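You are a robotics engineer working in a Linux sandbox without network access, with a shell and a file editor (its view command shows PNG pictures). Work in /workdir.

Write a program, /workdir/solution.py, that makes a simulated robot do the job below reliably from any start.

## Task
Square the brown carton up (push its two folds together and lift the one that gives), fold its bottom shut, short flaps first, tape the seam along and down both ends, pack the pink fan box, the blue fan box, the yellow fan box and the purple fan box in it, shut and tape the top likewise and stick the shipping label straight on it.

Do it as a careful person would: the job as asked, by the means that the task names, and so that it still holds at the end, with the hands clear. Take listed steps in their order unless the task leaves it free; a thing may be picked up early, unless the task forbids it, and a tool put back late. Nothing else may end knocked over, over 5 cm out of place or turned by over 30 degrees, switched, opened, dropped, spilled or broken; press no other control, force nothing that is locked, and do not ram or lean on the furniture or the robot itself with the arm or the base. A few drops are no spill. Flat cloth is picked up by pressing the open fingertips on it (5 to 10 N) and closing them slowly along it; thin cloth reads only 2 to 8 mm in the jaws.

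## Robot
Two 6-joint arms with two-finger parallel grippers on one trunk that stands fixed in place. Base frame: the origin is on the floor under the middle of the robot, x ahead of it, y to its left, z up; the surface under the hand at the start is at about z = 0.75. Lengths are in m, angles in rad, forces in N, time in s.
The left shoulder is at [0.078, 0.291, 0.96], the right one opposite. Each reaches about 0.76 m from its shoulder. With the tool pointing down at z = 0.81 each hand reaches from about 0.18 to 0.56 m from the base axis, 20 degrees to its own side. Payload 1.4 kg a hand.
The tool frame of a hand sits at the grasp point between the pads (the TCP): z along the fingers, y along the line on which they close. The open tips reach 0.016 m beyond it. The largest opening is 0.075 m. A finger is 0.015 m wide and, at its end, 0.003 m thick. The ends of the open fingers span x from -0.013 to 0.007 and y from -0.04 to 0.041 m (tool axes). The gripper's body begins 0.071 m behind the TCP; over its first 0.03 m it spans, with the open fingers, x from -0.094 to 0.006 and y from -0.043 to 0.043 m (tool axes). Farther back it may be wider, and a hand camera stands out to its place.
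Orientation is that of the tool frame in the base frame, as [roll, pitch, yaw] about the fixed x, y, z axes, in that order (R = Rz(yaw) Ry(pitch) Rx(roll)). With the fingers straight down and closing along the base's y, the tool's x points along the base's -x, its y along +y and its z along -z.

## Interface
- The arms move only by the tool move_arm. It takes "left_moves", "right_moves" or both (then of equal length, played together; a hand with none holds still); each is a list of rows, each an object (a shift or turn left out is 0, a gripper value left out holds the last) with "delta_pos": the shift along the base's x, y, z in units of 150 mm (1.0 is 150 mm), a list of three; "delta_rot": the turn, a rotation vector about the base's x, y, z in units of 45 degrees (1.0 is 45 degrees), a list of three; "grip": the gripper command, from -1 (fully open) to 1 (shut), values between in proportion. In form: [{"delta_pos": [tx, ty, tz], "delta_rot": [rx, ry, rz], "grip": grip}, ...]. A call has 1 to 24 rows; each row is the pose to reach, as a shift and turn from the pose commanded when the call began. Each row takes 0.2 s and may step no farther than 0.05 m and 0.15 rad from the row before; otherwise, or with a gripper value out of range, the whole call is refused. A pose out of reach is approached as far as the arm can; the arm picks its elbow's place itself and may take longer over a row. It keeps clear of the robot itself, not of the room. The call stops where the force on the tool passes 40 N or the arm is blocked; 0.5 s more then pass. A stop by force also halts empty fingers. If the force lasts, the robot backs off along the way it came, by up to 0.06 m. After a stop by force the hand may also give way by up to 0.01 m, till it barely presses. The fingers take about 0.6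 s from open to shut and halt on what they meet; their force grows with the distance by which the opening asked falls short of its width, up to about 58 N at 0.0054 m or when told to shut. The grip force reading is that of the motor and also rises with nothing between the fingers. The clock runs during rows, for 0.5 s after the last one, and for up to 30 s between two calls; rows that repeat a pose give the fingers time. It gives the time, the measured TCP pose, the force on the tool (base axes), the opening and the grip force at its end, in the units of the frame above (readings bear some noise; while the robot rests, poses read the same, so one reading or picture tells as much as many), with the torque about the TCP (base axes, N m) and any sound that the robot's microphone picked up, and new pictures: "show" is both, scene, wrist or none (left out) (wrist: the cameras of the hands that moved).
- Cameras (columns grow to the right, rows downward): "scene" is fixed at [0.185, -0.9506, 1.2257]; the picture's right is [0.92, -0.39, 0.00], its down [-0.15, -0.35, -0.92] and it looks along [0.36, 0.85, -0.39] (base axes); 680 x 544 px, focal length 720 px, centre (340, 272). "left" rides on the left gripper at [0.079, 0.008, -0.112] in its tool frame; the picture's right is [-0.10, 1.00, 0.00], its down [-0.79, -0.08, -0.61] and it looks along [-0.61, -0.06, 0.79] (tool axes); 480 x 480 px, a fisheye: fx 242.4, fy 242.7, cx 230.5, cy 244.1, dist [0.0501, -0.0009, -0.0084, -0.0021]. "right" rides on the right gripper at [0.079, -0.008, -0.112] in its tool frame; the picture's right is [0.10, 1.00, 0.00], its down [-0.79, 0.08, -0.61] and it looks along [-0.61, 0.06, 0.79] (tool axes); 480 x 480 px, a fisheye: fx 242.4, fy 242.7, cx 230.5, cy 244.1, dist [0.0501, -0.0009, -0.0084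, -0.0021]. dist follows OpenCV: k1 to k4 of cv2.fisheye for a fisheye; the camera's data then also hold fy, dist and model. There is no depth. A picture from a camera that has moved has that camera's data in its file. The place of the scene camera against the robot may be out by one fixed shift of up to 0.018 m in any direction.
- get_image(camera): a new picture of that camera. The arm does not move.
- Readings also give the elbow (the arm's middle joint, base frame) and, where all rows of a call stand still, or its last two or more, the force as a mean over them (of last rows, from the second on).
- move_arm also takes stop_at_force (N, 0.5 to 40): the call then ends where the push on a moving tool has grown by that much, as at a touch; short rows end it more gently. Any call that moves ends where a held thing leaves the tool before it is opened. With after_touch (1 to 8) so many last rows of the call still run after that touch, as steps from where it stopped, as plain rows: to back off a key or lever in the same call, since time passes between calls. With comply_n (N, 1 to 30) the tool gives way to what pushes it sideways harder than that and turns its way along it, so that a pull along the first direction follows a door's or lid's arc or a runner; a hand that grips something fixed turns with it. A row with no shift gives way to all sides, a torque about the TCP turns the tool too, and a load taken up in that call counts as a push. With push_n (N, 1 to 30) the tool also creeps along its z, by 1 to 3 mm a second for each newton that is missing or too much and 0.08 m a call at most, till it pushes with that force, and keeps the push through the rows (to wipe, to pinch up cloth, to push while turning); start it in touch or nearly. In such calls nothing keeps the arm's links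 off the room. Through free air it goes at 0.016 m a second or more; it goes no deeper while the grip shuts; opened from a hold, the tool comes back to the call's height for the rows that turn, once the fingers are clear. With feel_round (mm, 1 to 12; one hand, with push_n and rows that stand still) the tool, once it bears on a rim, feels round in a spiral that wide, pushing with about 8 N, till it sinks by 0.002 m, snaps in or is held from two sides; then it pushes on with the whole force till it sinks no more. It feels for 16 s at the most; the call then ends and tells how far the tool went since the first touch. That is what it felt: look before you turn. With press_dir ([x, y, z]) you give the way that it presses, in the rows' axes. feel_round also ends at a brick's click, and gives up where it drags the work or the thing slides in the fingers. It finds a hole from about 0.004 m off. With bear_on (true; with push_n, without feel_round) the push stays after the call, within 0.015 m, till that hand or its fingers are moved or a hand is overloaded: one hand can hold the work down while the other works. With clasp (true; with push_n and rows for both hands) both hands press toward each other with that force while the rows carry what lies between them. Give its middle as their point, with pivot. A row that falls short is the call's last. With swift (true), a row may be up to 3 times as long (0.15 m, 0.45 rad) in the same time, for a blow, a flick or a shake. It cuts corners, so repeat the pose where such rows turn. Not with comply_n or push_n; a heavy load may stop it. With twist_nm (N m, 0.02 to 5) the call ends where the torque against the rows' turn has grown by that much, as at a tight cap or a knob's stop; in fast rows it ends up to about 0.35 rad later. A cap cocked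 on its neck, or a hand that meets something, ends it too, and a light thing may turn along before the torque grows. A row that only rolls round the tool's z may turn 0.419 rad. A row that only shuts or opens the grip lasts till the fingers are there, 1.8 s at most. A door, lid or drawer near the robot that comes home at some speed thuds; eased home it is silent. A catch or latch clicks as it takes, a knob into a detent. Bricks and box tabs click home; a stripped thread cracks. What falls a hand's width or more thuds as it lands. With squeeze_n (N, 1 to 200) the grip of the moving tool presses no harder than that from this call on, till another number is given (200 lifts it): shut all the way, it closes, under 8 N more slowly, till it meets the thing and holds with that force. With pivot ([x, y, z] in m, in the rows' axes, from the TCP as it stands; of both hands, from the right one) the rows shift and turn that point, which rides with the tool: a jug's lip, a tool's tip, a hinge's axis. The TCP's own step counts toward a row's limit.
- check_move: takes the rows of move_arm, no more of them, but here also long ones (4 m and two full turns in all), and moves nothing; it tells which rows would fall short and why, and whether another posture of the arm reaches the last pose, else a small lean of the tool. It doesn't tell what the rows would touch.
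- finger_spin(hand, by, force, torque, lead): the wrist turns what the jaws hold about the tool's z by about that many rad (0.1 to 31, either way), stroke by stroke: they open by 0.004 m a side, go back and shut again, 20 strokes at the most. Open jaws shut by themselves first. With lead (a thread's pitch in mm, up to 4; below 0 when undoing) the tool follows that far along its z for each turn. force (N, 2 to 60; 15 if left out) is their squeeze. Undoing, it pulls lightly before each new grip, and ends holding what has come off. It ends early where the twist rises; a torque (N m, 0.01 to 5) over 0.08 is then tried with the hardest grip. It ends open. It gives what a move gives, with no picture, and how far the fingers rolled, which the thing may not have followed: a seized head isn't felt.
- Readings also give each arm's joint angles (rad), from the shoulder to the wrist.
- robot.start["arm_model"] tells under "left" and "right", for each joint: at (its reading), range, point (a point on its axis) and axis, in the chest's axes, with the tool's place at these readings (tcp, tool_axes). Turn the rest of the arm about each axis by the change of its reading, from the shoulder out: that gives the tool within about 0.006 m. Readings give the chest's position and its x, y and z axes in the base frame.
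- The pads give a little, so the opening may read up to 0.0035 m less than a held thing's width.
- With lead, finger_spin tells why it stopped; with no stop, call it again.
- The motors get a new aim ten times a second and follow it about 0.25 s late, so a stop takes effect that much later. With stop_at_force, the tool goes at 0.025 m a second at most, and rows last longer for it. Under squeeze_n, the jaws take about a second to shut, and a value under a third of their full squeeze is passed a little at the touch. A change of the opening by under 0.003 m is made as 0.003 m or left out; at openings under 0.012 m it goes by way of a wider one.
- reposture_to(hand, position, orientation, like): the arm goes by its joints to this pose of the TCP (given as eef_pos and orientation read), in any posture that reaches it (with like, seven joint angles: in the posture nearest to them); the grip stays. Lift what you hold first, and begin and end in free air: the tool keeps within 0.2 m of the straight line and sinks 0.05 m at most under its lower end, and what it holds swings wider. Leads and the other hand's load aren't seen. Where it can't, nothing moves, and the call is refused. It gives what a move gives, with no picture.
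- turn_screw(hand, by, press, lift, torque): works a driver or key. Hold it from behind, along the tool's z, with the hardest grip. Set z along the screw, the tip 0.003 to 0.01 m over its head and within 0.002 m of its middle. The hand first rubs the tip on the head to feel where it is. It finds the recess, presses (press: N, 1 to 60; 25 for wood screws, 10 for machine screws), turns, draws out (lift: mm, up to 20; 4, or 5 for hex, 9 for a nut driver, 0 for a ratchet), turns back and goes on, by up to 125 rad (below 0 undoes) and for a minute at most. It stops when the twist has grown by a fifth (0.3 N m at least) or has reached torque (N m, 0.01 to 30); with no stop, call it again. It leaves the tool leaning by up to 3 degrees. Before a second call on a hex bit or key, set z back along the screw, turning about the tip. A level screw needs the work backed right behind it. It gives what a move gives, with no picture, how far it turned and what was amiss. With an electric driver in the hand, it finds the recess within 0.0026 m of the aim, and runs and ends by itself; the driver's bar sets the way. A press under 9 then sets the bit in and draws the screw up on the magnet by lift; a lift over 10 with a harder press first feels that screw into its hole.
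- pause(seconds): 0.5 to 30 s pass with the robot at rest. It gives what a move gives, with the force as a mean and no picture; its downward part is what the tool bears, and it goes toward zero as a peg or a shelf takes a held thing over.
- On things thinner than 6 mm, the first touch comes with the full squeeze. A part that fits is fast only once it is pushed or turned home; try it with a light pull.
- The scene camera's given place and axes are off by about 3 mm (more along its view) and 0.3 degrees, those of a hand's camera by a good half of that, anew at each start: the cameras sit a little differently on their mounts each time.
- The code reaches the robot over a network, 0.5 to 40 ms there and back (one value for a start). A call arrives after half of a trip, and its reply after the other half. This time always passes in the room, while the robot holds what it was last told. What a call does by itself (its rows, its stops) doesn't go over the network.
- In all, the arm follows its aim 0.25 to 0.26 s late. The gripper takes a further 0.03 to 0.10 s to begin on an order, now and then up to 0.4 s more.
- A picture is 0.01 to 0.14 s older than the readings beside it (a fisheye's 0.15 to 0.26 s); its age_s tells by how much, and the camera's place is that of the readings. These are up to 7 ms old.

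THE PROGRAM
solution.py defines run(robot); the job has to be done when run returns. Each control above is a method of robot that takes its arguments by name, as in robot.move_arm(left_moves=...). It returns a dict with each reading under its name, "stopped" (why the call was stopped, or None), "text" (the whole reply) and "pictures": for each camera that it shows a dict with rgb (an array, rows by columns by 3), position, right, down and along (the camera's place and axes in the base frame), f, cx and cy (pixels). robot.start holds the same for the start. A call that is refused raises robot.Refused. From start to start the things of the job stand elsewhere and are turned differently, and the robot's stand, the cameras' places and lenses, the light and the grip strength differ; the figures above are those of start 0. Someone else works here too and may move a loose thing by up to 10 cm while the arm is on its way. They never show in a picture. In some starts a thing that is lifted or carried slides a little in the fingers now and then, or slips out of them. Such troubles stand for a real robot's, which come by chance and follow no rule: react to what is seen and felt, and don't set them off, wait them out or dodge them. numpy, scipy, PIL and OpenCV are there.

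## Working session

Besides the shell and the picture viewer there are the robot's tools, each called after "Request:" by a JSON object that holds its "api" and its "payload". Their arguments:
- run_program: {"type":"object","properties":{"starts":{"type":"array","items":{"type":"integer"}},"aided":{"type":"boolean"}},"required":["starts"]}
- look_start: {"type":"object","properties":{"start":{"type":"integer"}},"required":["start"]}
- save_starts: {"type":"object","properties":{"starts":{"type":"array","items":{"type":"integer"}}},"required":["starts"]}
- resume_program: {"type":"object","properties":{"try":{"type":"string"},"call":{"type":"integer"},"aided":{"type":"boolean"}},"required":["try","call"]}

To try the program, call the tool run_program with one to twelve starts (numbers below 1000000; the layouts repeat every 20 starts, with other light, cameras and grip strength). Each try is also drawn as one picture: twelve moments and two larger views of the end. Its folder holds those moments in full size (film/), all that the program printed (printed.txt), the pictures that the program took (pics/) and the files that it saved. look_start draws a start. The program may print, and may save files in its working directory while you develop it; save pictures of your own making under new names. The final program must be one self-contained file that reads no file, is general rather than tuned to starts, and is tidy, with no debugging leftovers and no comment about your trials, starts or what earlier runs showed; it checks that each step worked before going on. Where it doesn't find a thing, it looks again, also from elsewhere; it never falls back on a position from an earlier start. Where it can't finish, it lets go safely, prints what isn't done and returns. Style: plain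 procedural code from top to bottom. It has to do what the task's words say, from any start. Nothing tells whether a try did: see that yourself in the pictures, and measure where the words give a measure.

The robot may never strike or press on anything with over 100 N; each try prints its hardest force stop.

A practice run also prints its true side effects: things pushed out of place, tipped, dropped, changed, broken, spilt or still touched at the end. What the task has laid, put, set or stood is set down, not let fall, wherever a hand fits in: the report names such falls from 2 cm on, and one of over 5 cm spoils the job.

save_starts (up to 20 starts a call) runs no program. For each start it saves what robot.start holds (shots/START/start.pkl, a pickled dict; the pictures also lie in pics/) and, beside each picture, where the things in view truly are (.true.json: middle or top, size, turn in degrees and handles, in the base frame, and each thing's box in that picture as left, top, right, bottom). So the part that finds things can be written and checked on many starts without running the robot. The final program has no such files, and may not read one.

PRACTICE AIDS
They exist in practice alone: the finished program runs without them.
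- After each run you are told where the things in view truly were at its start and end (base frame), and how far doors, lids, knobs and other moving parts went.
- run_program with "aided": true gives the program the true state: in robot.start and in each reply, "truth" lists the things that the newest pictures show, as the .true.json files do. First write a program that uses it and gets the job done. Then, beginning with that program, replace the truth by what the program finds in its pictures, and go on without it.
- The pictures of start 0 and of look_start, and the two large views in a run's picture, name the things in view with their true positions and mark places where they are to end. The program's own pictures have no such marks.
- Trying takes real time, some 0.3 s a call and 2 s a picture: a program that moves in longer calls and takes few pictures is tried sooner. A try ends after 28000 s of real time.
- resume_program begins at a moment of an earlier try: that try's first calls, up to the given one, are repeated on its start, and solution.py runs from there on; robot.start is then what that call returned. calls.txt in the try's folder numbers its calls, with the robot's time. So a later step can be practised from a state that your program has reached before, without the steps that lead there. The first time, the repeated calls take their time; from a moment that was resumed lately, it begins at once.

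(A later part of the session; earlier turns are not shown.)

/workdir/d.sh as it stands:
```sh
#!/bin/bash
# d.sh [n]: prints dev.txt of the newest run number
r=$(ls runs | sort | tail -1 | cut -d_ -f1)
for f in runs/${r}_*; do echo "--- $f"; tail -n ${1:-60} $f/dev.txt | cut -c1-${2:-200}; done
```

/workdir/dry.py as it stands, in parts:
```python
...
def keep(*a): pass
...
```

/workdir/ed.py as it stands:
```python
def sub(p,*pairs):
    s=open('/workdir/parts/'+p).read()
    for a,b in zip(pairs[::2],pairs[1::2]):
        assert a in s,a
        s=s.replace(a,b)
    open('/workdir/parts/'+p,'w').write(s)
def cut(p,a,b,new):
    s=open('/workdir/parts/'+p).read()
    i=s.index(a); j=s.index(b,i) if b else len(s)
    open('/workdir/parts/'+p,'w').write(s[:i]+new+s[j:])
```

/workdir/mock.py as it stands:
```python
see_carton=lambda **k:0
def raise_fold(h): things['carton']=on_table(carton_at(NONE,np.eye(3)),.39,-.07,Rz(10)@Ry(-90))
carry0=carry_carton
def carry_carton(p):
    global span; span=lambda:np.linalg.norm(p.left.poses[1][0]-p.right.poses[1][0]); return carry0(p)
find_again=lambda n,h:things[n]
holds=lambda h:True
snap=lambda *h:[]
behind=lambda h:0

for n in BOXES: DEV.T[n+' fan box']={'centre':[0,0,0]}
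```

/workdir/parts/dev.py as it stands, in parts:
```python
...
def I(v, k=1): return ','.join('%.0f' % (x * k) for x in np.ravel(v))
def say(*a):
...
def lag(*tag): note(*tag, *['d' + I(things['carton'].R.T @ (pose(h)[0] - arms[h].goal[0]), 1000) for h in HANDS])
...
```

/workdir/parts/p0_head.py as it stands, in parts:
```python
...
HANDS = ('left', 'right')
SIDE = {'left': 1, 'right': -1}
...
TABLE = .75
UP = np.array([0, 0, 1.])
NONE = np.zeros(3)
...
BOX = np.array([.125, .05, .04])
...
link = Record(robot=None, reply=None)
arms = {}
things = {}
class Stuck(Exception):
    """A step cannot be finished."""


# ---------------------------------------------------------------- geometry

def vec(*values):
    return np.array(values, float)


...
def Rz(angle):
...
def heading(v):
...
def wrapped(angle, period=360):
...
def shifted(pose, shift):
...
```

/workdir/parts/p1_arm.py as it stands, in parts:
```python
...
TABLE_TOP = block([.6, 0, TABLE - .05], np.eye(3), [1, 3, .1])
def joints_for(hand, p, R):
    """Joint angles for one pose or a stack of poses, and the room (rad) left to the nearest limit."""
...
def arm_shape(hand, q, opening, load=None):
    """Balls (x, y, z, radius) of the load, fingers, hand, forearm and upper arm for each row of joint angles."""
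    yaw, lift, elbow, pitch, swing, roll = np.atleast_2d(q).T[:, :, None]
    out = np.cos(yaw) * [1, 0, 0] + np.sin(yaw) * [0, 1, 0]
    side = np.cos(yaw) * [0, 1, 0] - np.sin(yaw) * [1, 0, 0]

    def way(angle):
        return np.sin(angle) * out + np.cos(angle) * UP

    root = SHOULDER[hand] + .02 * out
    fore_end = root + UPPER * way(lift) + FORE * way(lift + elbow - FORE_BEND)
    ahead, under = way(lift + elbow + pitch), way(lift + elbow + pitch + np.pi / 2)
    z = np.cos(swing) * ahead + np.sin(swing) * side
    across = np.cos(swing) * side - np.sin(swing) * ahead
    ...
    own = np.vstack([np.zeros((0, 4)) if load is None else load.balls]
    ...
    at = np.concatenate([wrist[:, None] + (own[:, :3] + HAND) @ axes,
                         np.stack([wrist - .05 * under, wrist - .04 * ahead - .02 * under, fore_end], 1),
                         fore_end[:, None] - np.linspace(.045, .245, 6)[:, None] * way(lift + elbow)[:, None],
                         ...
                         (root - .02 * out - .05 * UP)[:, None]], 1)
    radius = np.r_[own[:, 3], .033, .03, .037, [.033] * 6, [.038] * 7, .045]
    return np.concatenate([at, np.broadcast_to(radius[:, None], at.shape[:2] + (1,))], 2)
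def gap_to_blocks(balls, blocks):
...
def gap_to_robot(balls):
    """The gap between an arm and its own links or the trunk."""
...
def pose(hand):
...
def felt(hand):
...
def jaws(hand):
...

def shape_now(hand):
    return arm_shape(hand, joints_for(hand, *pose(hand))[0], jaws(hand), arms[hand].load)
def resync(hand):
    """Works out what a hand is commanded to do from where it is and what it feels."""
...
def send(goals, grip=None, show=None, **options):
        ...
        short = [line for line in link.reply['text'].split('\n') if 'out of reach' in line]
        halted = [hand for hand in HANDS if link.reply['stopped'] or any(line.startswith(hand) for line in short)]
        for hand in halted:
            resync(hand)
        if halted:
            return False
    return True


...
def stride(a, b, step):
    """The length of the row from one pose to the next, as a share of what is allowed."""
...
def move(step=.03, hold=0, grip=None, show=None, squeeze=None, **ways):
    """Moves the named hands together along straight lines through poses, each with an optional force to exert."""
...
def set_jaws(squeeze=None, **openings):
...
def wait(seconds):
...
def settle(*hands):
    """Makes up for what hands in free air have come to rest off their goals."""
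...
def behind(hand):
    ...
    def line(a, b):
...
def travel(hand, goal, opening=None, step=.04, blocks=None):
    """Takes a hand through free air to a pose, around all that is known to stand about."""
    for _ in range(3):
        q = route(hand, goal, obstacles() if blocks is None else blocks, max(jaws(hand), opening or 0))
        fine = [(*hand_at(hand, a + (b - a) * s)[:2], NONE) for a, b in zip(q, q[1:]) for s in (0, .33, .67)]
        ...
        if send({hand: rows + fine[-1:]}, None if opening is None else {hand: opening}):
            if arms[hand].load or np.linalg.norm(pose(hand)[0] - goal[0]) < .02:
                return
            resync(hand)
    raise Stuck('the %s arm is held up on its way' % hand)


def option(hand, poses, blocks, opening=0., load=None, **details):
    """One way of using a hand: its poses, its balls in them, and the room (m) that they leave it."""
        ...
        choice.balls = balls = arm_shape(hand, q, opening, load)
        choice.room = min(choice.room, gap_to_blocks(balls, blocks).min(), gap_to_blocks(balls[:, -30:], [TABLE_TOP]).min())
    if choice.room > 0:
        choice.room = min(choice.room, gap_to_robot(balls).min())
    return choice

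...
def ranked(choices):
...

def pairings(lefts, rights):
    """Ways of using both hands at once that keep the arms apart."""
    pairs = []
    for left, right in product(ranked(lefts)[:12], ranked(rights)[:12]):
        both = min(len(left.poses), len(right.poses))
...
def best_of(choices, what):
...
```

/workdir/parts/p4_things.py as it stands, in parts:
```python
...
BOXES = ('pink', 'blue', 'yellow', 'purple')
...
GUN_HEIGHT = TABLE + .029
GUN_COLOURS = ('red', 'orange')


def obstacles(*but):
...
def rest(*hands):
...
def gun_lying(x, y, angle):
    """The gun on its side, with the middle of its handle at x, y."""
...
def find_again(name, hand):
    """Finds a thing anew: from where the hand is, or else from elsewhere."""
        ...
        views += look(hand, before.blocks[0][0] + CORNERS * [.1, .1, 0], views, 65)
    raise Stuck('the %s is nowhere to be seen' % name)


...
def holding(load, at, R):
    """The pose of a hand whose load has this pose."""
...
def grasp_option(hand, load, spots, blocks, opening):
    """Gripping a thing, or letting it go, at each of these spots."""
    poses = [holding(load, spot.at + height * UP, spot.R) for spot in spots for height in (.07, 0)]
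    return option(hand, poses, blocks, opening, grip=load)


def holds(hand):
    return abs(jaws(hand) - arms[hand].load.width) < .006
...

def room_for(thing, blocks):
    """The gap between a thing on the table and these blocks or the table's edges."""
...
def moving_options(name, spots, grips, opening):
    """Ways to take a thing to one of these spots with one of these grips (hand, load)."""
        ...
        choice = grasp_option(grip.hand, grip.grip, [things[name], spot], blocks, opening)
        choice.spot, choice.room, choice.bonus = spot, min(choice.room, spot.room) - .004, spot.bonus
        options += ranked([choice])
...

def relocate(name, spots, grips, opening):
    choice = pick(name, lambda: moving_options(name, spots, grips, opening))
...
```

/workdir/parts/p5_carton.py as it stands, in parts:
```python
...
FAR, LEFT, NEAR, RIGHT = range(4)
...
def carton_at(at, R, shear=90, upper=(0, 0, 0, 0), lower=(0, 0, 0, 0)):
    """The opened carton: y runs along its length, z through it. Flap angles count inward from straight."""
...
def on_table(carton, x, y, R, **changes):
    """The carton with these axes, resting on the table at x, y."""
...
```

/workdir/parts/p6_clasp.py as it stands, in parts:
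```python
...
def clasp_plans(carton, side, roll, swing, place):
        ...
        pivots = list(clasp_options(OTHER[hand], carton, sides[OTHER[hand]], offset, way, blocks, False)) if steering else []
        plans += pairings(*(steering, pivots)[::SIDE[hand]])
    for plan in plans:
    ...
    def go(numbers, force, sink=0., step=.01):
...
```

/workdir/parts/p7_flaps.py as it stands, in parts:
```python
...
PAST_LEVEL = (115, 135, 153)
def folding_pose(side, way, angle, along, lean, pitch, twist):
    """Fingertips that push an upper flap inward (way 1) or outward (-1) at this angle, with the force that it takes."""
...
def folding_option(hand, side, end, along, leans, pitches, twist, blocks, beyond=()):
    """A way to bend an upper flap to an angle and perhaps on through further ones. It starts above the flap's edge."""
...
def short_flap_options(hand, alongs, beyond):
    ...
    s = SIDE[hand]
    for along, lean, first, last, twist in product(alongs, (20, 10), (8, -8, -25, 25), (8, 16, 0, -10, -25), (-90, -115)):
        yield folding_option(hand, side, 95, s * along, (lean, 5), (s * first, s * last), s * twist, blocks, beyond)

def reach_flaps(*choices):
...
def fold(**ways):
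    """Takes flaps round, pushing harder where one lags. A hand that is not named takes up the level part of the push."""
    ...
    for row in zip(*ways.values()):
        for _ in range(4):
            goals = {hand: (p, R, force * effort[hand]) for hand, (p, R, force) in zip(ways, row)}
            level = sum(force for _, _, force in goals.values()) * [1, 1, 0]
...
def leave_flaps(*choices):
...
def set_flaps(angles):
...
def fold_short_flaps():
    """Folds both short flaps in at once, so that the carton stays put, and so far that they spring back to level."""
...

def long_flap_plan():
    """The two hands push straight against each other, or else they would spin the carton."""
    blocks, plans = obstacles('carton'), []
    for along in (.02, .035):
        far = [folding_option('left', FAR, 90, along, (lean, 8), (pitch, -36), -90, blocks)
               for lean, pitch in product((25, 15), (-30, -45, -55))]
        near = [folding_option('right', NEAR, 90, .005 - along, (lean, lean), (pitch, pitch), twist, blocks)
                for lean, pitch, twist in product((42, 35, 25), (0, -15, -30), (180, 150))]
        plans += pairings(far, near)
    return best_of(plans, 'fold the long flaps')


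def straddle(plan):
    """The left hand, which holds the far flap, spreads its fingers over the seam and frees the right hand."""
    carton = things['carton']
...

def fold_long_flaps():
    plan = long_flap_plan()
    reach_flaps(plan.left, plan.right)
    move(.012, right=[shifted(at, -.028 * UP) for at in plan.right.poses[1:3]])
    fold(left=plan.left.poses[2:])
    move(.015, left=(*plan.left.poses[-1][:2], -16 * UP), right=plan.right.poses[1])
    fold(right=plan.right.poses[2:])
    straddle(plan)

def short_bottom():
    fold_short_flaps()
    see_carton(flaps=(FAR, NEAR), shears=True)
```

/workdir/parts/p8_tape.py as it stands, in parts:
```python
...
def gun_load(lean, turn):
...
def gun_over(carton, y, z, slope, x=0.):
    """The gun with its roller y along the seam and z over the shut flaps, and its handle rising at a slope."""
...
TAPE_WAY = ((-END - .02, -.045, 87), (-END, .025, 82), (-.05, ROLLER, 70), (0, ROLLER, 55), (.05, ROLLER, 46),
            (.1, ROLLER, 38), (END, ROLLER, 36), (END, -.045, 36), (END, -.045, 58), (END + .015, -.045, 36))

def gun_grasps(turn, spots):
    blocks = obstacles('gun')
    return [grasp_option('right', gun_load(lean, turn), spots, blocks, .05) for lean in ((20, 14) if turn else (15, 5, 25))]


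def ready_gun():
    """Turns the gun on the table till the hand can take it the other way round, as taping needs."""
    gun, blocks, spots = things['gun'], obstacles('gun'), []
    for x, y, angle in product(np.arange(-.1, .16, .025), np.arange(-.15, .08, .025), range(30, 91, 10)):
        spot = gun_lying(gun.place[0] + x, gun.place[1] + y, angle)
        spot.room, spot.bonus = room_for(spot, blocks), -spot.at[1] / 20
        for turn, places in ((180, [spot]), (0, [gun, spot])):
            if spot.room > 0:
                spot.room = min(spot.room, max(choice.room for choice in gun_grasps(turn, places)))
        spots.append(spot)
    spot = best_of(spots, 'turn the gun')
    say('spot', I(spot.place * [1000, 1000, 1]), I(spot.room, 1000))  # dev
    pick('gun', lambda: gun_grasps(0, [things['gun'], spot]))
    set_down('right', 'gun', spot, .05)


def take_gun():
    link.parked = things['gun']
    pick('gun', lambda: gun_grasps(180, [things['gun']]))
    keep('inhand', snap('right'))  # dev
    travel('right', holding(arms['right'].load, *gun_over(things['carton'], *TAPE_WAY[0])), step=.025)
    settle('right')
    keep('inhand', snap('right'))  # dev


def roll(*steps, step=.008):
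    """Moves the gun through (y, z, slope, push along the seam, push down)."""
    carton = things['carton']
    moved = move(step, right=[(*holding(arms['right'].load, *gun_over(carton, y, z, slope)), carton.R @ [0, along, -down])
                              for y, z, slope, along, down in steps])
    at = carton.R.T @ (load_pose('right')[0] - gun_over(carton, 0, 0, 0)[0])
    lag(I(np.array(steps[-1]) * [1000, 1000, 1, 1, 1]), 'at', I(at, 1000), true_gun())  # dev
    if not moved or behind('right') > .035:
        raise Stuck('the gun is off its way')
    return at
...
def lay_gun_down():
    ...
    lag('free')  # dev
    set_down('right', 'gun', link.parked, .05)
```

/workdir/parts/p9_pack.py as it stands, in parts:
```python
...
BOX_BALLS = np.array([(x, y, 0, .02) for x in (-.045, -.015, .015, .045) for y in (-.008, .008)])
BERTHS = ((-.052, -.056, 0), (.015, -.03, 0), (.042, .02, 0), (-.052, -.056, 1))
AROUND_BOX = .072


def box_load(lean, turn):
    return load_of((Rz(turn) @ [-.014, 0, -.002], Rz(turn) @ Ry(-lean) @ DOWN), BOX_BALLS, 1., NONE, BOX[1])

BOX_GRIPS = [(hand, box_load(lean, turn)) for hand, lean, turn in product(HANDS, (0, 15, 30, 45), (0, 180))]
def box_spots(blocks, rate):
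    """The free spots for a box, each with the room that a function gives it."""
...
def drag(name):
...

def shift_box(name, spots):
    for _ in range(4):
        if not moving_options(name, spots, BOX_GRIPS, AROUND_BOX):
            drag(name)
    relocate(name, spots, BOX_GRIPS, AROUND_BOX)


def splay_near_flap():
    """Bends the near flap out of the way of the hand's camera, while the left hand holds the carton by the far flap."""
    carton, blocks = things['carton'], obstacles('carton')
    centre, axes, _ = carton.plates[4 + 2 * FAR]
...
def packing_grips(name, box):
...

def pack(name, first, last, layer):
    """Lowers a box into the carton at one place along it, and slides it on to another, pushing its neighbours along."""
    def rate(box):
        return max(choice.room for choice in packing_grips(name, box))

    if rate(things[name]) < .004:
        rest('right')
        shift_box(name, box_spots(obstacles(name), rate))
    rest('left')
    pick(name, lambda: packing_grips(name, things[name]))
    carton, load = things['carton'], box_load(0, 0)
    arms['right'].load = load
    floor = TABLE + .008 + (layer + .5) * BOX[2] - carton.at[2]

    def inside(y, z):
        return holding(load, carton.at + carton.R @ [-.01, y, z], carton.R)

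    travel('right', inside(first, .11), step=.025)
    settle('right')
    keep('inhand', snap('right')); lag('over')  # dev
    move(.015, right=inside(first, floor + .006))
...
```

```bash
cd /workdir && python3 - <<'E'
from ed import *
sub('p0_head.py','''    """A step cannot be finished."""
''','''    """A step cannot be finished."""


def attempts(what, count=6):
    """Counts the tries at a step, and gives up after the last one."""
    yield from range(count)
    raise Stuck('failed to ' + what)
''')
sub('p1_arm.py','wrist - .05 * under,','wrist - .054 * under,','own[:, 3], .033, .03,','own[:, 3], .037, .03,',
'gap_to_blocks(balls[:, -30:], [TABLE_TOP]).min())','gap_to_blocks(balls[:, -30:], [TABLE_TOP]).min() - .012)',
'''        halted = [hand for hand in HANDS if link.reply['stopped'] or any(line.startswith(hand) for line in short)]
        for hand in halted:
''','''        halted = [hand for hand in HANDS if link.reply['stopped'] or any(line.startswith(hand) for line in short)]
        for hand in HANDS:
            if arms[hand].load and not holds(hand, arms[hand].load):
                arms[hand].load = None
                halted.append(hand)
        for hand in halted:
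''','''def shape_now(hand):''','''def holds(hand, load):
    return .7 * load.width <= jaws(hand) < load.width + .006


def shape_now(hand):''',
'''    """Takes a hand through free air to a pose, around all that is known to stand about."""
    for _ in range(3):
''','''    """Takes a hand through free air to a pose, around all that is known to stand about. It halts if its load slips."""
    load = arms[hand].load
    for _ in attempts('move the %s arm' % hand, 3):
''','''            if arms[hand].load or np.linalg.norm(pose(hand)[0] - goal[0]) < .02:
                return
            resync(hand)
    raise Stuck('the %s arm is held up on its way' % hand)
''','''            if load or behind(hand) < .02:
                return
            resync(hand)
        if arms[hand].load is not load:
            return
''')
cut('p4_things.py','def holds(hand):','def room_for(','''def fetch(name, choice, goal):
    """Picks a thing up and takes the hand to a goal. That fails where the thing has been moved, or slips."""
    before, hand, load = things[name], choice.hand, choice.grip
    travel(hand, choice.poses[0], opening=choice.opening)
    settle(hand)
    thing = find_again(name, hand)
    R = Rz(wrapped(thing.place[2] - before.place[2], 180 if name in BOXES else 360)) @ before.R
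    above = holding(load, thing.at + .07 * UP, R)
    if stride(above, arms[hand].goal, .02) > 1:
        return False
    move(**{hand: above})
    move(.012, **{hand: holding(load, thing.at, R)})
    settle(hand)
    say('pick', name, I(pose(hand)[0] - arms[hand].goal[0], 1000), I(felt(hand)), I(choice.room, 1000))  # dev
    if behind(hand) < .007:
        set_jaws(squeeze=25 if name in BOXES else 200, **{hand: 0})
    if not holds(hand, load):
        set_jaws(**{hand: choice.opening})
        move(.02, **{hand: above})
        return False
    arms[hand].load = load
    del things[name]
    move(.012, **{hand: above})
    if arms[hand].load:
        travel(hand, goal, step=.025)
        settle(hand)
    return still_holds(name, hand)


def still_holds(name, hand):
    """Tells whether a hand has kept its load, and if not, finds where it has fallen."""
    if arms[hand].load:
        return True
    p, R = pose(hand)
    things[name] = (box_at if name in BOXES else gun_lying)(*p[:2], heading(R[:, 0]))
    move(.02, **{hand: (vec(*p[:2], max(p[2], TABLE + .08)), R)})
    find_again(name, hand)
    return False


def set_down(name, hand, spot):
    """Lowers a thing that hangs over a spot on the table, and lets it go."""
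    load = arms[hand].load
    move(.008, **{hand: holding(load, spot.at - .003 * UP, spot.R)})
    say('down', name, I(spot.place * [1000, 1000, 1]), I(pose(hand)[0] - arms[hand].goal[0], 1000), I(felt(hand)))  # dev
    if still_holds(name, hand):
        arms[hand].load = None
        move(**{hand: pose(hand)})
        set_jaws(**{hand: AROUND_BOX if name in BOXES else AROUND_HANDLE})
        things[name] = spot
        move(.02, **{hand: holding(load, spot.at + .07 * UP, spot.R)})


''')
cut('p4_things.py','def relocate(',None,'''def relocate(name, choice):
    if fetch(name, choice, choice.poses[2]):
        set_down(name, choice.hand, choice.spots[1])
''')
sub('p4_things.py',"return option(hand, poses, blocks, opening, grip=load)","return option(hand, poses, blocks, opening, grip=load, spots=spots)",
"choice.spot, choice.room, choice.bonus = spot, min(","choice.room, choice.bonus = min(",
"GUN_COLOURS = ('red', 'orange')\n","GUN_COLOURS = ('red', 'orange')\nAROUND_BOX, AROUND_HANDLE = .072, .05\n",
"""    for _ in range(4):
        thing, sure""","""    for _ in attempts('find the ' + name + ' box' * (name in BOXES), 5):
        thing, sure""","""    raise Stuck('the %s is nowhere to be seen' % name)
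""","")
cut('p8_tape.py','def gun_grasps(','def roll(','''def gun_grasps(turn, spots):
    blocks = obstacles('gun')
    return [grasp_option('right', gun_load(lean, turn), spots, blocks, AROUND_HANDLE)
            for lean in ((20, 14) if turn else (15, 5, 25))]


def parking_spot(gun):
    """A spot where the hand can take the gun either way round, and between which and this gun's place it can move it."""
    blocks, spots = obstacles('gun'), []
    for x, y, angle in product(np.arange(-.1, .16, .025), np.arange(-.15, .08, .025), range(30, 91, 10)):
        spot = gun_lying(gun.place[0] + x, gun.place[1] + y, angle)
        spot.room, spot.bonus = room_for(spot, blocks), -spot.at[1] / 20
        for turn, places in ((180, [spot]), (0, [gun, spot])):
            if spot.room > 0:
                spot.room = min(spot.room, max(choice.room for choice in gun_grasps(turn, places)))
        spots.append(spot)
    return best_of(spots, 'turn the gun')


def ready_gun():
    """Turns the gun on the table till the hand can take it the other way round, as taping needs."""
    for _ in attempts('turn the gun'):
        gun = things['gun']
        if ranked(gun_grasps(180, [gun])):
            return
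        relocate('gun', best_of(gun_grasps(0, [gun, parking_spot(gun)]), 'grip the gun'))


def take_gun():
    for _ in attempts('take the gun'):
        ready_gun()
        choice = best_of(gun_grasps(180, [things['gun']]), 'grip the gun')
        if fetch('gun', choice, holding(choice.grip, *gun_over(things['carton'], *TAPE_WAY[0]))):
            link.parked = choice.spots[0]
            keep('inhand', snap('right'))  # dev
            return


''')
sub('p8_tape.py',"    set_down('right', 'gun', link.parked, .05)","""    travel('right', holding(arms['right'].load, link.parked.at + .07 * UP, link.parked.R), step=.025)
    settle('right')
    if still_holds('gun', 'right'):
        set_down('gun', 'right', link.parked)""")
sub('p9_pack.py',"AROUND_BOX = .072\n","","(-.052, -.056, 1))","(-.043, -.044, 1))","BOX_BALLS, 1., NONE","BOX_BALLS, .5, NONE")
cut('p9_pack.py','def shift_box(','def splay_near_flap','''def shift_box(name, spots):
    """Takes a box to one of these spots, or draws it nearer if it cannot be gripped."""
    options = moving_options(name, spots, BOX_GRIPS, AROUND_BOX)
    if options:
        relocate(name, ranked(options)[0])
    else:
        drag(name)


''')
cut('p9_pack.py','def pack(name','    keep(\'inhand\'','''def pack(name, first, last, layer):
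    """Lowers a box into the carton at one place along it, and slides it on to another, pushing its neighbours along."""
    carton = things['carton']
    floor = TABLE + .008 + (layer + .5) * BOX[2] - carton.at[2]

    def rate(box):
        return max(choice.room for choice in packing_grips(name, box))

    def inside(y, z):
        return holding(box_load(0, 0), carton.at + carton.R @ [-.01, y, z], carton.R)

    for _ in attempts('pack the %s box' % name, 12):
        if rate(things[name]) < .003:
            rest('right')
            shift_box(name, box_spots(obstacles(name), rate))
            continue
        rest('left')
        if fetch(name, ranked(packing_grips(name, things[name]))[0], inside(first, .11)):
            break
''')
# top closing
cut('p7_flaps.py','def long_flap_plan','def straddle','''def long_flap_plan():
    """The two hands push straight against each other, or else they would spin the carton."""
    blocks, plans = obstacles('carton'), []
    for along in (.02, .035):
        far = [folding_option('left', FAR, 90, along, (lean, 8), (pitch, -36), -90, blocks)
               for lean, pitch in product((25, 15), (-30, -45, -55))]
        near = [folding_option('right', NEAR, 90, .005 - along, (first, lean), (pitch, pitch), twist, blocks)
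                for lean, pitch, twist in product((42, 35, 25), (0, -15, -30), (180, 150))
                for first in ((lean,) if things['carton'].upper[NEAR] > -25 else (15, 5))]
        plans += pairings(far, near)
    return best_of(plans, 'fold the long flaps')


''')
cut('p7_flaps.py','def short_bottom',None,'''def short_bottom():
    fold_short_flaps()
    see_carton(flaps=(FAR, NEAR), shears=True)


def shut_top():
    """The right short flap comes to lie on a box and cannot be creased further, so the right hand keeps it down."""
    see_carton(flaps=(FAR, NEAR))
    long = long_flap_plan()
    short = best_of(pairings(short_flap_options('left', (.04, .02), PAST_LEVEL), short_flap_options('right', (.04, .05), ())),
                    'fold the short flaps')
    props = [option('right', [folding_pose(RIGHT, 1, 96, short.right.along, lean, pitch, twist)] * 9, obstacles('carton'),
                    bonus=-np.hypot(lean, pitch) / 5000,
                    hold=(lean, pitch, twist),  # dev
                    )
             for lean, pitch, twist in product((5, 15, 25, 35), (0, -12, -24), (90, 115))]
    prop = best_of(pairings([long.left], props), 'hold the short flap down').right
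    say('prop', prop.hold, I(prop.room, 1000))  # dev
    reach_flaps(short.left, short.right)
    fold(left=short.left.poses[2:9], right=short.right.poses[2:])
    move(.012, right=(*prop.poses[0][:2], -16 * UP))
    lag('prop')  # dev
    fold(left=short.left.poses[9:])
    wait(10)
    leave_flaps(short.left)
    set_flaps({LEFT: 90, RIGHT: 90})
    reach_flaps(long.left)
    fold(left=long.left.poses[2:])
    move(.015, left=(*long.left.poses[-1][:2], -16 * UP), right=prop.poses[0][:2])
    set_flaps({FAR: 90})
    move(.015, right=shifted(prop.poses[0][:2], .03 * UP))
    lag('free')  # dev
    reach_flaps(long.right)
    fold(right=long.right.poses[2:])
    straddle(long)
''')
E
sed -i 's/^holds=lambda h:True/holds=lambda h,l:True/' mock.py
echo 'STEPS = [survey, square_up, stand_up, ready_gun, short_bottom, fold_long_flaps, take_gun, tape_seam, lay_gun_down, flip, splay_near_flap, pack_boxes, shut_top, take_gun, tape_seam, lay_gun_down]' > parts/pz_run.py
cat dry.py; ./mk.py 15; time python3 dry.py "$(cat mock.py)" | grep "FAIL\|END\|prop\|fold " | cut -c1-200
```

```text
"""dry.py: runs solution.py on a mock robot that follows its commands exactly"""
import sys,pickle,os
os.makedirs('/tmp/dry_start0',exist_ok=True); os.chdir('/tmp/dry_start0'); open('dev.txt','w')
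exec(compile(open('/workdir/solution.py').read(),'solution.py','exec'))
r0=pickle.load(open('/workdir/shots/0/start.pkl','rb'))
if RESUME:
    n=pickle.load(open(f'/workdir/runs/{RESUME}/c_{FIRST}.pkl','rb'))[2]['calls']
    r0.update([r for r in pickle.load(open(f'/workdir/runs/{RESUME}/log.pkl','rb')) if 'left_eef_pos' in r and r['call']<=n+1][-1])
class M:
    start=r0; Refused=KeyError
    def move_arm(s,**a):
        r=dict(link.reply); r['stopped']=None; r['text']=''
        for h in HANDS:
            if h+'_moves' in a:
                p,R=last=arms[h].sent
                for row in a[h+'_moves']:
                    now=p+np.array(row['delta_pos'])*.15,turned(np.array(row['delta_rot'])*np.pi/4)@R
                    assert np.linalg.norm(now[0]-last[0])<=.05 and np.linalg.norm(turn_of(now[1]@last[1].T))<=.15,'row too long'
                    last=now
                r[h+'_eef_pos']=list(now[0]); r[h+'_orientation']=list(Rotation.from_matrix(now[1]).as_euler('xyz')); n=len(a[h+'_moves'])
                if 'grip' in row: r[h+'_gripper_width']=(1-row['grip'])*.0375
        r['t']+=n*.2+.5
        return r
    def pause(s,**a): return link.reply
def keep(*a): pass
if len(sys.argv)>1: exec(sys.argv[1])
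run(M()); print(open('dev.txt').read())
#29 FAIL IndexError list index out of range survey:974 calibrate:586 shared_features:557
real	0m2.555s
user	0m2.389s
sys	0m0.182s
```

```bash
cd /workdir && ./mk.py 15 036_start7 1; time python3 dry.py "$(cat mock.py)" | grep "FAIL\|END\|prop \|fold " | cut -c1-200
```

```text
resume 036_start7 call 47
#69 FAIL Stuck there is no room to fold the short flaps short_bottom:1516 fold_short_flaps:1469 best_of:494
real	0m4.014s
user	0m3.709s
sys	0m0.080s
```

```bash
cd /workdir && python3 - <<'E'
from ed import *
sub('p1_arm.py','wrist - .054 * under,','wrist - .05 * under,','own[:, 3], .037, .03,','own[:, 3], .033, .03,',
'gap_to_blocks(balls[:, -30:], [TABLE_TOP]).min() - .012)','gap_to_blocks(balls[:, -30:], [TABLE_TOP]).min())',
"        choice.room = min(choice.room, gap_to_robot(balls).min())\n","""        wrist = gap_to_blocks(balls[:, -17:-16], blocks + [TABLE_TOP]).min() - .015
        choice.room = min(choice.room, wrist, gap_to_robot(balls).min())
""")
E
./mk.py 15 036_start7 1; time python3 dry.py "$(cat mock.py)" | grep "FAIL\|END\|prop \|fold \|clasp" | cut -c1-200
```

```text
resume 036_start7 call 47
#47 clasp 30 ((240, 20, 0), '35,0,0') ((60, -55, -90), '35,0,0') 0.075
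#69 FAIL Stuck there is no room to fold the short flaps short_bottom:1517 fold_short_flaps:1470 best_of:495
real	0m4.466s
user	0m4.213s
sys	0m0.093s
```

```bash
cd /workdir && python3 - <<'E'
from off import *
load('054_start7',7)
things['carton']=on_table(carton_at(NONE,np.eye(3)),.4,-.16,Rz(34))
for h in HANDS:
    o=sorted(short_flap_options(h,(.04,.02),PAST_LEVEL),key=lambda c:-c.room)
    for c in o[:3]:
        print(h,c.hold,I(c.room,1000), None if c.balls is None else I([gap_to_blocks(c.balls[:,-17:-16],t.blocks).min() for t in things.values()],1000))
print(list(things))
P=pairings(*[short_flap_options(h,(.04,.02),PAST_LEVEL) for h in HANDS]); print(I(sorted([p.room for p in P])[-5:],1000))
E
cat /tmp/dry_start0/dev.txt | cut -c1-150 | tail -8
```

```text
left (0.04, (20, 5), (8, 0), -90) -10 None
left (0.04, (20, 5), (-8, 0), -90) -10 None
left (0.04, (20, 5), (-25, 0), -90) -10 None
right (-0.02, (10, 5), (25, 0), 115) 11 304,411,410,511,428,299,24,253
right (-0.04, (10, 5), (25, 0), 115) 8 319,401,417,518,438,308,24,259
right (-0.02, (10, 5), (25, 0), 90) 7 292,399,422,525,438,301,23,244
['leaflet', 'table', 'pink', 'blue', 'yellow', 'purple', 'carton', 'label']

#53 [2] 7.0 0 -8,-17,17 -22,28,4 C 393,-141,757 y9/1 up90 old  F -0,0,0 -2,1,-1
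#54 [3, 4, 5, 6] 7.0 0 16,-5,14 -26,29,6 C 393,-141,757 y9/1 up90 old  F -0,0,0 -2,1,-1
#55 [7] 7.0 0 18,-6,16 -28,29,5 C 393,-141,757 y9/1 up90 old  F -0,0,0 -2,1,-1
#56 == 3 ready_gun t=138
#59 pick gun 0,1,-0 -2,1,-1 48
#66 down gun 371,-528,40 1,-1,1 -2,1,-1
#69 == 4 short_bottom t=156
#69 FAIL Stuck there is no room to fold the short flaps short_bottom:1517 fold_short_flaps:1470 best_of:495
```

```bash
cd /workdir && python3 - <<'E'
from off import *
load('054_start7',7)
things['carton']=on_table(carton_at(NONE,np.eye(3)),.4,-.16,Rz(34))
o=list(short_flap_options('left',(.04,.02),PAST_LEVEL))
for c in o[::9][:16]:
    q,r=joints_for('left',np.array([p[0] for p in c.poses]),np.array([p[1] for p in c.poses]))
    print(c.hold,I(c.room,1000),r.argmin(),I(r.min(),100),I(np.degrees(q[r.argmin()])))
E
grep -n "fold left\|fold right" runs/05[2-4]*/dev.txt | cut -c1-150
```

```text
(0.04, (20, 5), (8, 8), -90) -11 8 -4 -50,57,28,91,-8,-84
(0.04, (20, 5), (8, -25), -115) -31 8 -21 -62,64,14,100,25,-72
(0.04, (20, 5), (-8, -25), -90) -33 8 -22 -62,63,14,101,25,-97
(0.04, (20, 5), (-25, -10), -115) -26 8 -17 -57,64,14,98,10,-66
(0.04, (20, 5), (25, -10), -90) -14 8 -7 -57,57,26,92,10,-91
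(0.04, (10, 5), (8, 0), -115) -32 4 -22 -51,57,14,100,-8,-60
(0.04, (10, 5), (-8, 0), -90) -30 6 -20 -54,60,14,99,3,-88
(0.04, (10, 5), (-25, 16), -115) -36 4 -24 -60,57,14,102,19,-69
(0.04, (10, 5), (25, 16), -90) -31 6 -21 -46,63,14,100,-20,-79
(0.02, (20, 5), (8, 8), -115) -25 8 -16 -48,65,14,97,-9,-57
(0.02, (20, 5), (-8, 8), -90) -18 8 -10 -47,60,22,94,-9,-81
(0.02, (20, 5), (-8, -25), -115) -29 8 -19 -60,64,14,99,25,-70
(0.02, (20, 5), (-25, -25), -90) -22 8 -14 -60,59,22,96,25,-94
(0.02, (20, 5), (25, -10), -115) -26 8 -16 -55,64,14,97,10,-64
(0.02, (10, 5), (8, -10), -90) -30 6 -20 -51,60,14,99,3,-85
(0.02, (10, 5), (-8, 0), -115) -32 4 -22 -53,56,14,100,6,-62
runs/053_start7/dev.txt:2:#107 fold left (0.04, (20, 5), (8, 16), -90) 7
runs/053_start7/dev.txt:3:#108 fold right (-0.02, (10, 5), (25, 0), 115) 3
runs/053_start7/dev.txt:17:#133 fold left (0.035, (25, 8), (-55, -36), -90) 59
runs/053_start7/dev.txt:18:#134 fold right (-0.030000000000000002, (42, 42), (-30, -30), 150) 29
runs/054_start7/dev.txt:12:#133 fold left (0.04, (20, 5), (8, 16), -90) 7
runs/054_start7/dev.txt:13:#134 fold right (-0.02, (10, 5), (25, 0), 115) 3
runs/054_start7/dev.txt:27:#159 fold left (0.02, (25, 8), (-55, -36), -90) 40
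runs/054_start7/dev.txt:28:#160 fold right (-0.015, (42, 42), (-30, -30), 150) 25
```

```bash
cd /workdir && python3 - <<'E'
from ed import *
sub('p7_flaps.py','''    for along, lean, first, last, twist in product(alongs, (20, 10), (8, -8, -25, 25), (8, 16, 0, -10, -25), (-90, -115)):
        yield folding_option(hand, side, 95, s * along, (lean, 5), (s * first, s * last), s * twist, blocks, beyond)''',
'''    leans = ((20, 5), (28, 16)) if hand == 'left' else ((20, 5), (10, 5), (5, 0))
    for along, lean, first, last, twist in product(alongs, leans, (8, -8, -25, 25), (8, 16, 0, -10), (-90, -115)):
        yield folding_option(hand, side, 95, s * along, lean, (s * first, s * last), s * twist, blocks, beyond)''')
E
python3 - <<'E'
from off import *
load('054_start7',7)
for x,y,a in ((.4,-.16,34),(.415,-.175,34),(.385,-.175,34),(.385,-.145,34),(.36,-.16,28),(.44,-.16,40),(.4,-.16,45)):
  things['carton']=on_table(carton_at(NONE,np.eye(3)),x,y,Rz(a))
  P=ranked(pairings(*[short_flap_options(h,(.04,.02),PAST_LEVEL) for h in HANDS])); print(x,y,a,[(I([p.room,p.left.room,p.right.room],1000),p.left.hold,p.right.hold) for p in P[:1]])
E
./mk.py 15 036_start7 1; time python3 dry.py "$(cat mock.py)" | grep "FAIL\|END\|prop (\|fold \|clasp" | cut -c1-200
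```

```text
0.4 -0.16 34 [('11,16,11', (0.04, (28, 16), (8, 8), -90), (-0.02, (10, 5), (25, 0), 115))]
0.415 -0.175 34 [('7,12,7', (0.02, (28, 16), (-8, 0), -115), (-0.02, (5, 0), (25, 0), 90))]
0.385 -0.175 34 [('11,16,11', (0.04, (28, 16), (8, 8), -90), (-0.02, (10, 5), (25, 0), 115))]
0.385 -0.145 34 [('11,16,11', (0.04, (28, 16), (8, 8), -90), (-0.02, (10, 5), (25, 0), 115))]
0.36 -0.16 28 [('11,16,11', (0.04, (28, 16), (8, 8), -90), (-0.02, (10, 5), (25, 0), 115))]
0.44 -0.16 40 [('6,16,6', (0.04, (28, 16), (8, 8), -90), (-0.04, (5, 0), (25, 0), 115))]
0.4 -0.16 45 [('7,16,7', (0.04, (28, 16), (8, 8), -90), (-0.04, (5, 0), (25, 0), 115))]
resume 036_start7 call 47
#47 clasp 30 ((240, 20, 0), '35,0,0') ((60, -55, -90), '35,0,0') 0.075
#69 fold left (0.04, (28, 16), (8, 8), -90) 16
#70 fold right (-0.02, (10, 5), (25, 0), 115) 11
#86 FAIL Stuck there is no room to fold the long flaps fold_long_flaps:1508 long_flap_plan:1489 best_of:495
real	0m6.273s
user	0m5.857s
sys	0m0.104s
```

```bash
cd /workdir && python3 - <<'E'
from off import *
load('054_start7',7)
things['carton']=on_table(carton_at(NONE,np.eye(3),upper=(0,90,0,90)),.4,-.16,Rz(34)); blocks=obstacles('carton')
for along in (.02,.035):
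    far = [folding_option('left', FAR, 90, along, (lean, l2), (pitch, p2), -90, blocks) for lean, pitch,l2,p2 in product((25, 15), (-30, -45, -55),(8,0),(-36,-41))]
    near = [folding_option('right', NEAR, 90, .005 - along, (lean, lean), (pitch, pitch), twist, blocks) for lean, pitch, twist in product((42, 35, 25), (0, -15, -30), (180, 150))]
    for o in (far,near):
        for c in sorted(o,key=lambda c:-c.room)[:4]:
            q,r=joints_for(c.hand,np.array([p[0] for p in c.poses]),np.array([p[1] for p in c.poses]))
            print(c.hold,I(c.room,1000),r.argmin(),I(np.degrees(q[r.argmin()])))
    print([(I(p.room,1000),p.left.hold,p.right.hold) for p in ranked(pairings(far,near))[:2]])
E
grep seen runs/054_start7/dev.txt | cut -c1-100
```

```text
(0.02, (25, 0), (-55, -41), -90) 80 8 -50,34,73,32,-4,4
(0.02, (15, 0), (-55, -41), -90) 80 8 -50,34,73,32,-4,4
(0.02, (25, 8), (-55, -41), -90) 77 8 -47,35,72,33,-12,1
(0.02, (15, 8), (-55, -41), -90) 77 8 -47,35,72,33,-12,1
(-0.015, (42, 42), (0, 0), 180) 63 0 11,-37,122,55,15,-18
(-0.015, (42, 42), (0, 0), 150) 57 0 3,-35,122,55,20,6
(-0.015, (35, 35), (0, 0), 180) 54 0 14,-29,115,61,11,-17
(-0.015, (35, 35), (0, 0), 150) 54 0 7,-28,115,61,15,7
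[('2', (0.02, (25, 8), (-55, -41), -90), (-0.015, (42, 42), (-15, -15), 150)), ('2', (0.02, (15, 8), (-45, -41), -90), (-0.015, (42, 42), (-15, -15), 150))]
(0.035, (25, 0), (-55, -41), -90) 90 8 -50,30,79,30,-4,5
(0.035, (15, 0), (-55, -41), -90) 90 8 -50,30,79,30,-4,5
(0.035, (25, 8), (-55, -41), -90) 90 8 -47,31,78,31,-12,2
(0.035, (15, 8), (-55, -41), -90) 90 8 -47,31,78,31,-12,2
(-0.030000000000000002, (42, 42), (0, 0), 150) 58 0 8,-37,123,55,17,10
(-0.030000000000000002, (42, 42), (0, 0), 180) 57 0 16,-38,123,55,12,-14
(-0.030000000000000002, (35, 35), (0, 0), 180) 55 0 19,-31,116,61,9,-13
(-0.030000000000000002, (35, 35), (0, 0), 150) 54 0 11,-30,116,61,13,11
[('2', (0.035, (25, 8), (-45, -41), -90), (-0.030000000000000002, (42, 42), (-15, -15), 150)), ('2', (0.035, (25, 8), (-55, -41), -90), (-0.030000000000000002, (42, 42), (-15, -15), 150))]
#159 seen 395,-163,887 y29 s88 -2,90,1,90 0.97 C 396,-162,886 y29/0 up180  lb87 lw88 rb100 F 1,0,-0 
#232 seen 325,-59,887 y56 s88 90,90,90,90 0.39 C 375,-115,974 y29/27 up123 old bb90 fb90 lb90 lw88 r
#244 seen 434,-155,887 y68 s100 90,90,90,90 0.80 C 477,-111,838 y38/0 up90  bb90 fb90 lb90 lw88 rb98
#257 seen 368,-160,887 y53 s88 90,90,90,90 0.91 C 387,-142,838 y51/0 up90  bb90 fb90 lb90 lw88 rb97 
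#270 seen 356,-175,887 y55 s88 90,90,90,90 0.91 C 379,-142,838 y54/0 up90  bb90 fb90 lb90 lw88 rb97 
#282 seen 344,-192,887 y53 s88 90,90,90,90 0.89 C 369,-155,838 y52/0 up90  bb90 fb90 lb90 lw88 rb97 
#294 seen 331,-201,887 y53 s89 90,90,90,90 0.90 C 357,-168,838 y50/0 up90  bb90 fb90 lb90 lw88 rb97 
```

```bash
cd /workdir && python3 - <<'E'
from ed import *
cut('p7_flaps.py','def long_flap_plan','def straddle','''def long_flap_plan():
    blocks = obstacles('carton')
    far = [folding_option('left', FAR, 90, along, (lean, 8), (pitch, -36), -90, blocks)
           for along, lean, pitch in product((.02, .035), (25, 15), (-30, -45, -55))]
    near = [folding_option('right', NEAR, 90, along, (first, lean), (pitch, pitch), twist, blocks)
            for along, lean, pitch, twist in product((.01, .03), (42, 35), (0, -15, -30), (180, 150))
            for first in ((lean,) if things['carton'].upper[NEAR] > -25 else (15, 5))]
    return best_of(pairings(far, near), 'fold the long flaps')


''')
sub('p7_flaps.py','''def fold_long_flaps():
''','''def fold_long_flaps():
    """While the far flap is folded, the right hand backs the carton straight opposite, or else it would spin."""
''',"    move(.012, right=[shifted(at, -.028 * UP) for at in plan.right.poses[1:3]])",
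"""    opposite = things['carton'].R @ [0, plan.left.along + plan.right.along - .005, -.028]
    move(.012, right=[shifted(at, opposite) for at in plan.right.poses[1:3]])""",
"    move(.015, left=(*plan.left.poses[-1][:2], -16 * UP), right=plan.right.poses[1])\n",
"""    move(.015, left=[(*plan.left.poses[-1][:2], -16 * UP)] * 2,
         right=[shifted(plan.right.poses[1], opposite), plan.right.poses[1]])
""")
sub('p1_arm.py','def pairings(lefts, rights):','def pairings(lefts, rights, most=40):','[:12], ranked(rights)[:12]','[:most], ranked(rights)[:most]')
sub('p6_clasp.py','[::SIDE[hand]])','[::SIDE[hand]], most=12)')
E
./mk.py 15 036_start7 1; time python3 dry.py "$(cat mock.py)" | grep "FAIL\|END\|prop (\|fold \|clasp\|hold " | cut -c1-200
```

```text
resume 036_start7 call 47
#47 clasp 30 ((240, 20, 0), '35,0,0') ((60, -55, -90), '35,0,0') 0.075
#69 fold left (0.02, (28, 16), (8, -10), -115) 11
#70 fold right (-0.02, (10, 5), (25, 0), 115) 11
#86 fold left (0.02, (25, 8), (-55, -36), -90) 49
#87 fold right (0.03, (42, 42), (-15, -15), 150) 36
#120 hold ('85', -130, 64, 0) 33
#141 clasp 11 ((-60, -55, 45), '0,35,0') ((225, 41, 0), '0,35,0') 0.002
#150 clasp 12 ((180, -32, 0), '0,-35,0') ((0, -40, -45), '0,-35,0') 0.075
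#159 clasp 27 ((-60, -55, 45), '0,-35,0') ((165, 32, 0), '0,-35,0') 0.002
#169 clasp 13 ((165, 32, 0), '35,0,20') ((60, -55, -45), '35,0,20') 0.075
#179 fold left (0.02, -45) 81
#181 fold right (0, (0, 0), (0, 0), 120) 22
#299 prop (15, 0, 90) 41
#299 fold left (0.04, (20, 5), (8, 0), -90) 31
#300 fold right (-0.04, (20, 5), (25, 10), 90) 31
#315 fold left (0.02, (25, 8), (-45, -36), -90) 71
#326 fold right (0.01, (15, 42), (-30, -30), 150) 35
#350 hold ('85', -130, 52, 30) 31
#372 END t=806
real	0m52.500s
user	0m49.588s
sys	0m0.668s
```

```bash
cd /workdir && ./mk.py 15 055_start7 11
```

```text
resume 055_start7 call 296
```

Request:
{"api": "resume_program", "payload": {"try": "055_start7", "call": 296, "aided": true}}

```text
start 7: the program ran to its end; ended at 758 s after 156 calls; force stops 0; side effects: none; picture: runs/056_start7/film.png
truly, at the start (base frame, m): brown carton middle [0.376, -0.057, 0.752], turned -81.0 degrees; pink fan box middle [0.393, 0.149, 0.77], turned 171.0 degrees; brown carton inside top [0.332, -0.064, 0.838], turned -81.0 degrees; blue fan box middle [0.352, 0.269, 0.77], turned 172.0 degrees; yellow fan box middle [0.578, 0.168, 0.77], turned -1.0 degrees; purple fan box middle [0.614, -0.007, 0.77], turned -91.0 degrees; shipping label middle [0.702, -0.299, 0.825], turned -86.0 degrees; brown carton front bottom flap middle [0.283, -0.071, 0.752], turned to 0.0 degrees (shut 90.0, open 0.0); brown carton left bottom flap middle [0.281, -0.036, 0.759], turned to 0.0 degrees (shut 90.0, open 0.0); brown carton left wall middle [0.37, -0.022, 0.759], turned to 2.0 degrees (shut 90.0, open 0.0); brown carton back bottom flap middle [0.309, -0.239, 0.762], turned to 0.0 degrees (shut 90.0, open 0.0); brown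 carton back wall middle [0.402, -0.225, 0.762], turned to 178.0 degrees (shut 90.0, open 0.0); brown carton left top flap middle [0.459, -0.009, 0.759], turned to 0.0 degrees (shut 90.0, open 0.0); brown carton front top flap middle [0.468, -0.043, 0.752], turned to 0.0 degrees (shut 90.0, open 0.0); brown carton right bottom flap middle [0.318, -0.273, 0.755], turned to -0.0 degrees (shut 90.0, open 0.0); brown carton right wall middle [0.407, -0.26, 0.755], turned to 2.0 degrees (shut 90.0, open 0.0)
truly, at the end (base frame, m): brown carton middle [0.345, -0.198, 0.802], turned 125.0 degrees; pink fan box middle [0.393, 0.151, 0.77], turned 173.0 degrees; brown carton inside top [0.417, -0.149, 0.758], turned 125.0 degrees; blue fan box middle [0.352, 0.269, 0.77], turned 172.0 degrees; yellow fan box middle [0.578, 0.168, 0.77], turned -1.0 degrees; purple fan box middle [0.614, -0.007, 0.77], turned -91.0 degrees; shipping label middle [0.702, -0.299, 0.825], turned -86.0 degrees; brown carton right wall middle [0.346, -0.046, 0.802], turned to 87.9 degrees (shut 90.0, open 0.0); brown carton right top flap middle [0.346, -0.046, 0.892], turned to 0.4 degrees (shut 90.0, open 0.0); brown carton right bottom flap middle [0.372, -0.08, 0.76], turned to 95.5 degrees (shut 90.0, open 0.0); brown carton back wall middle [0.485, -0.094, 0.802], turned to 92.1 degrees (shut 90.0, open 0.0); brown carton back top flap middle [0.484, -0.095, 0.896], turned to 1.1 degrees (shut 90.0, open 0.0); brown carton front top flap middle [0.332, -0.207, 0.893], turned to -21.4 degrees (shut 90.0, open 0.0); brown carton back bottom flap middle [0.449, -0.119, 0.752], turned to 90.0 degrees (shut 90.0, open 0.0); red tape gun middle [0.48, -0.482, 0.779], turned 41.0 degrees; brown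 carton left top flap middle [0.484, -0.246, 0.892], turned to 1.0 degrees (shut 90.0, open 0.0)
truly, parts that move: brown carton front bottom flap turns from 90 (shut) to 0 (open) degrees: 0 at the start, 0 to 90.4 on the way, 90.1 at the end; brown carton left bottom flap turns from 90 (shut) to 0 (open) degrees: 0 at the start, 0 to 92.4 on the way, 89.8 at the end; brown carton left wall turns from 90 (shut) to 0 (open) degrees: 2 at the start, 2 to 87.9 on the way, 87.9 at the end; brown carton back bottom flap turns from 90 (shut) to 0 (open) degrees: 0 at the start, 0 to 90.4 on the way, 90 at the end; brown carton back wall turns from 90 (shut) to 0 (open) degrees: 178 at the start, 92.1 to 178 on the way, 92.1 at the end; brown carton left top flap turns from 90 (shut) to 0 (open) degrees: 0 at the start, 0 to 1.1 on the way, 1 at the end; brown carton front top flap turns from 90 (shut) to 0 (open) degrees: 0 at the start, -50.7 to 1.6 on the way, -21.4 at the end; brown carton right bottom flap turns from 90 (shut) to 0 (open) degrees: -0 at the start, -0 to 99.8 on the way, 95.5 at the end
```

```bash
cd /workdir && cat e.sh; ./e.sh "== 11"
```

```text
#!/bin/bash
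/workdir/d.sh 400 | grep -v "heard rip" | sed -E 's/bb90 fb90 lb9. lw8. rb9.//; s/ F [-0-9, ]+$//; s/up180//; s/ lw88//; s/ +/ /g' | sed -n "/$1/,\$p" | cut -c1-150
#296 == 11 pack_boxes t=586
#302 again pink 1 0.88 -0,1,1
#307 pick pink 12,2,-0 -0,-0,1 26
#315 again pink 1 0.88 0,0,0
#320 pick pink 11,1,-1 0,-1,-1 26
#328 again pink 1 0.88 1,0,0
#333 pick pink 11,3,0 0,0,1 26
#341 again pink 1 0.88 -0,-0,-0
#346 pick pink 11,3,-1 0,0,0 26
#354 again pink 1 0.88 -0,1,0
#359 pick pink 11,2,0 1,-0,1 26
#367 again pink 1 0.88 1,0,-0
#372 pick pink 11,2,0 -0,-0,-0 26
#380 again pink 1 0.88 0,-1,-0
#385 pick pink 12,2,0 0,1,0 26
#393 again pink 1 0.88 -0,-1,-0
#398 pick pink 12,2,0 -0,-1,0 26
#406 again pink 1 0.88 -0,1,1
#411 pick pink 12,2,-0 0,-0,1 26
#419 again pink 1 0.88 0,0,0
#424 pick pink 12,2,0 0,-0,0 26
#432 again pink 1 0.88 -0,-0,-0
#437 pick pink 12,3,-0 0,-0,0 26
#445 again pink 1 0.88 -0,-1,-1
#450 pick pink 12,3,-0 -0,-1,-1 26
#452 FAIL Stuck failed to pack the pink box pack_boxes:1800 pack:1778 attempts:38
```

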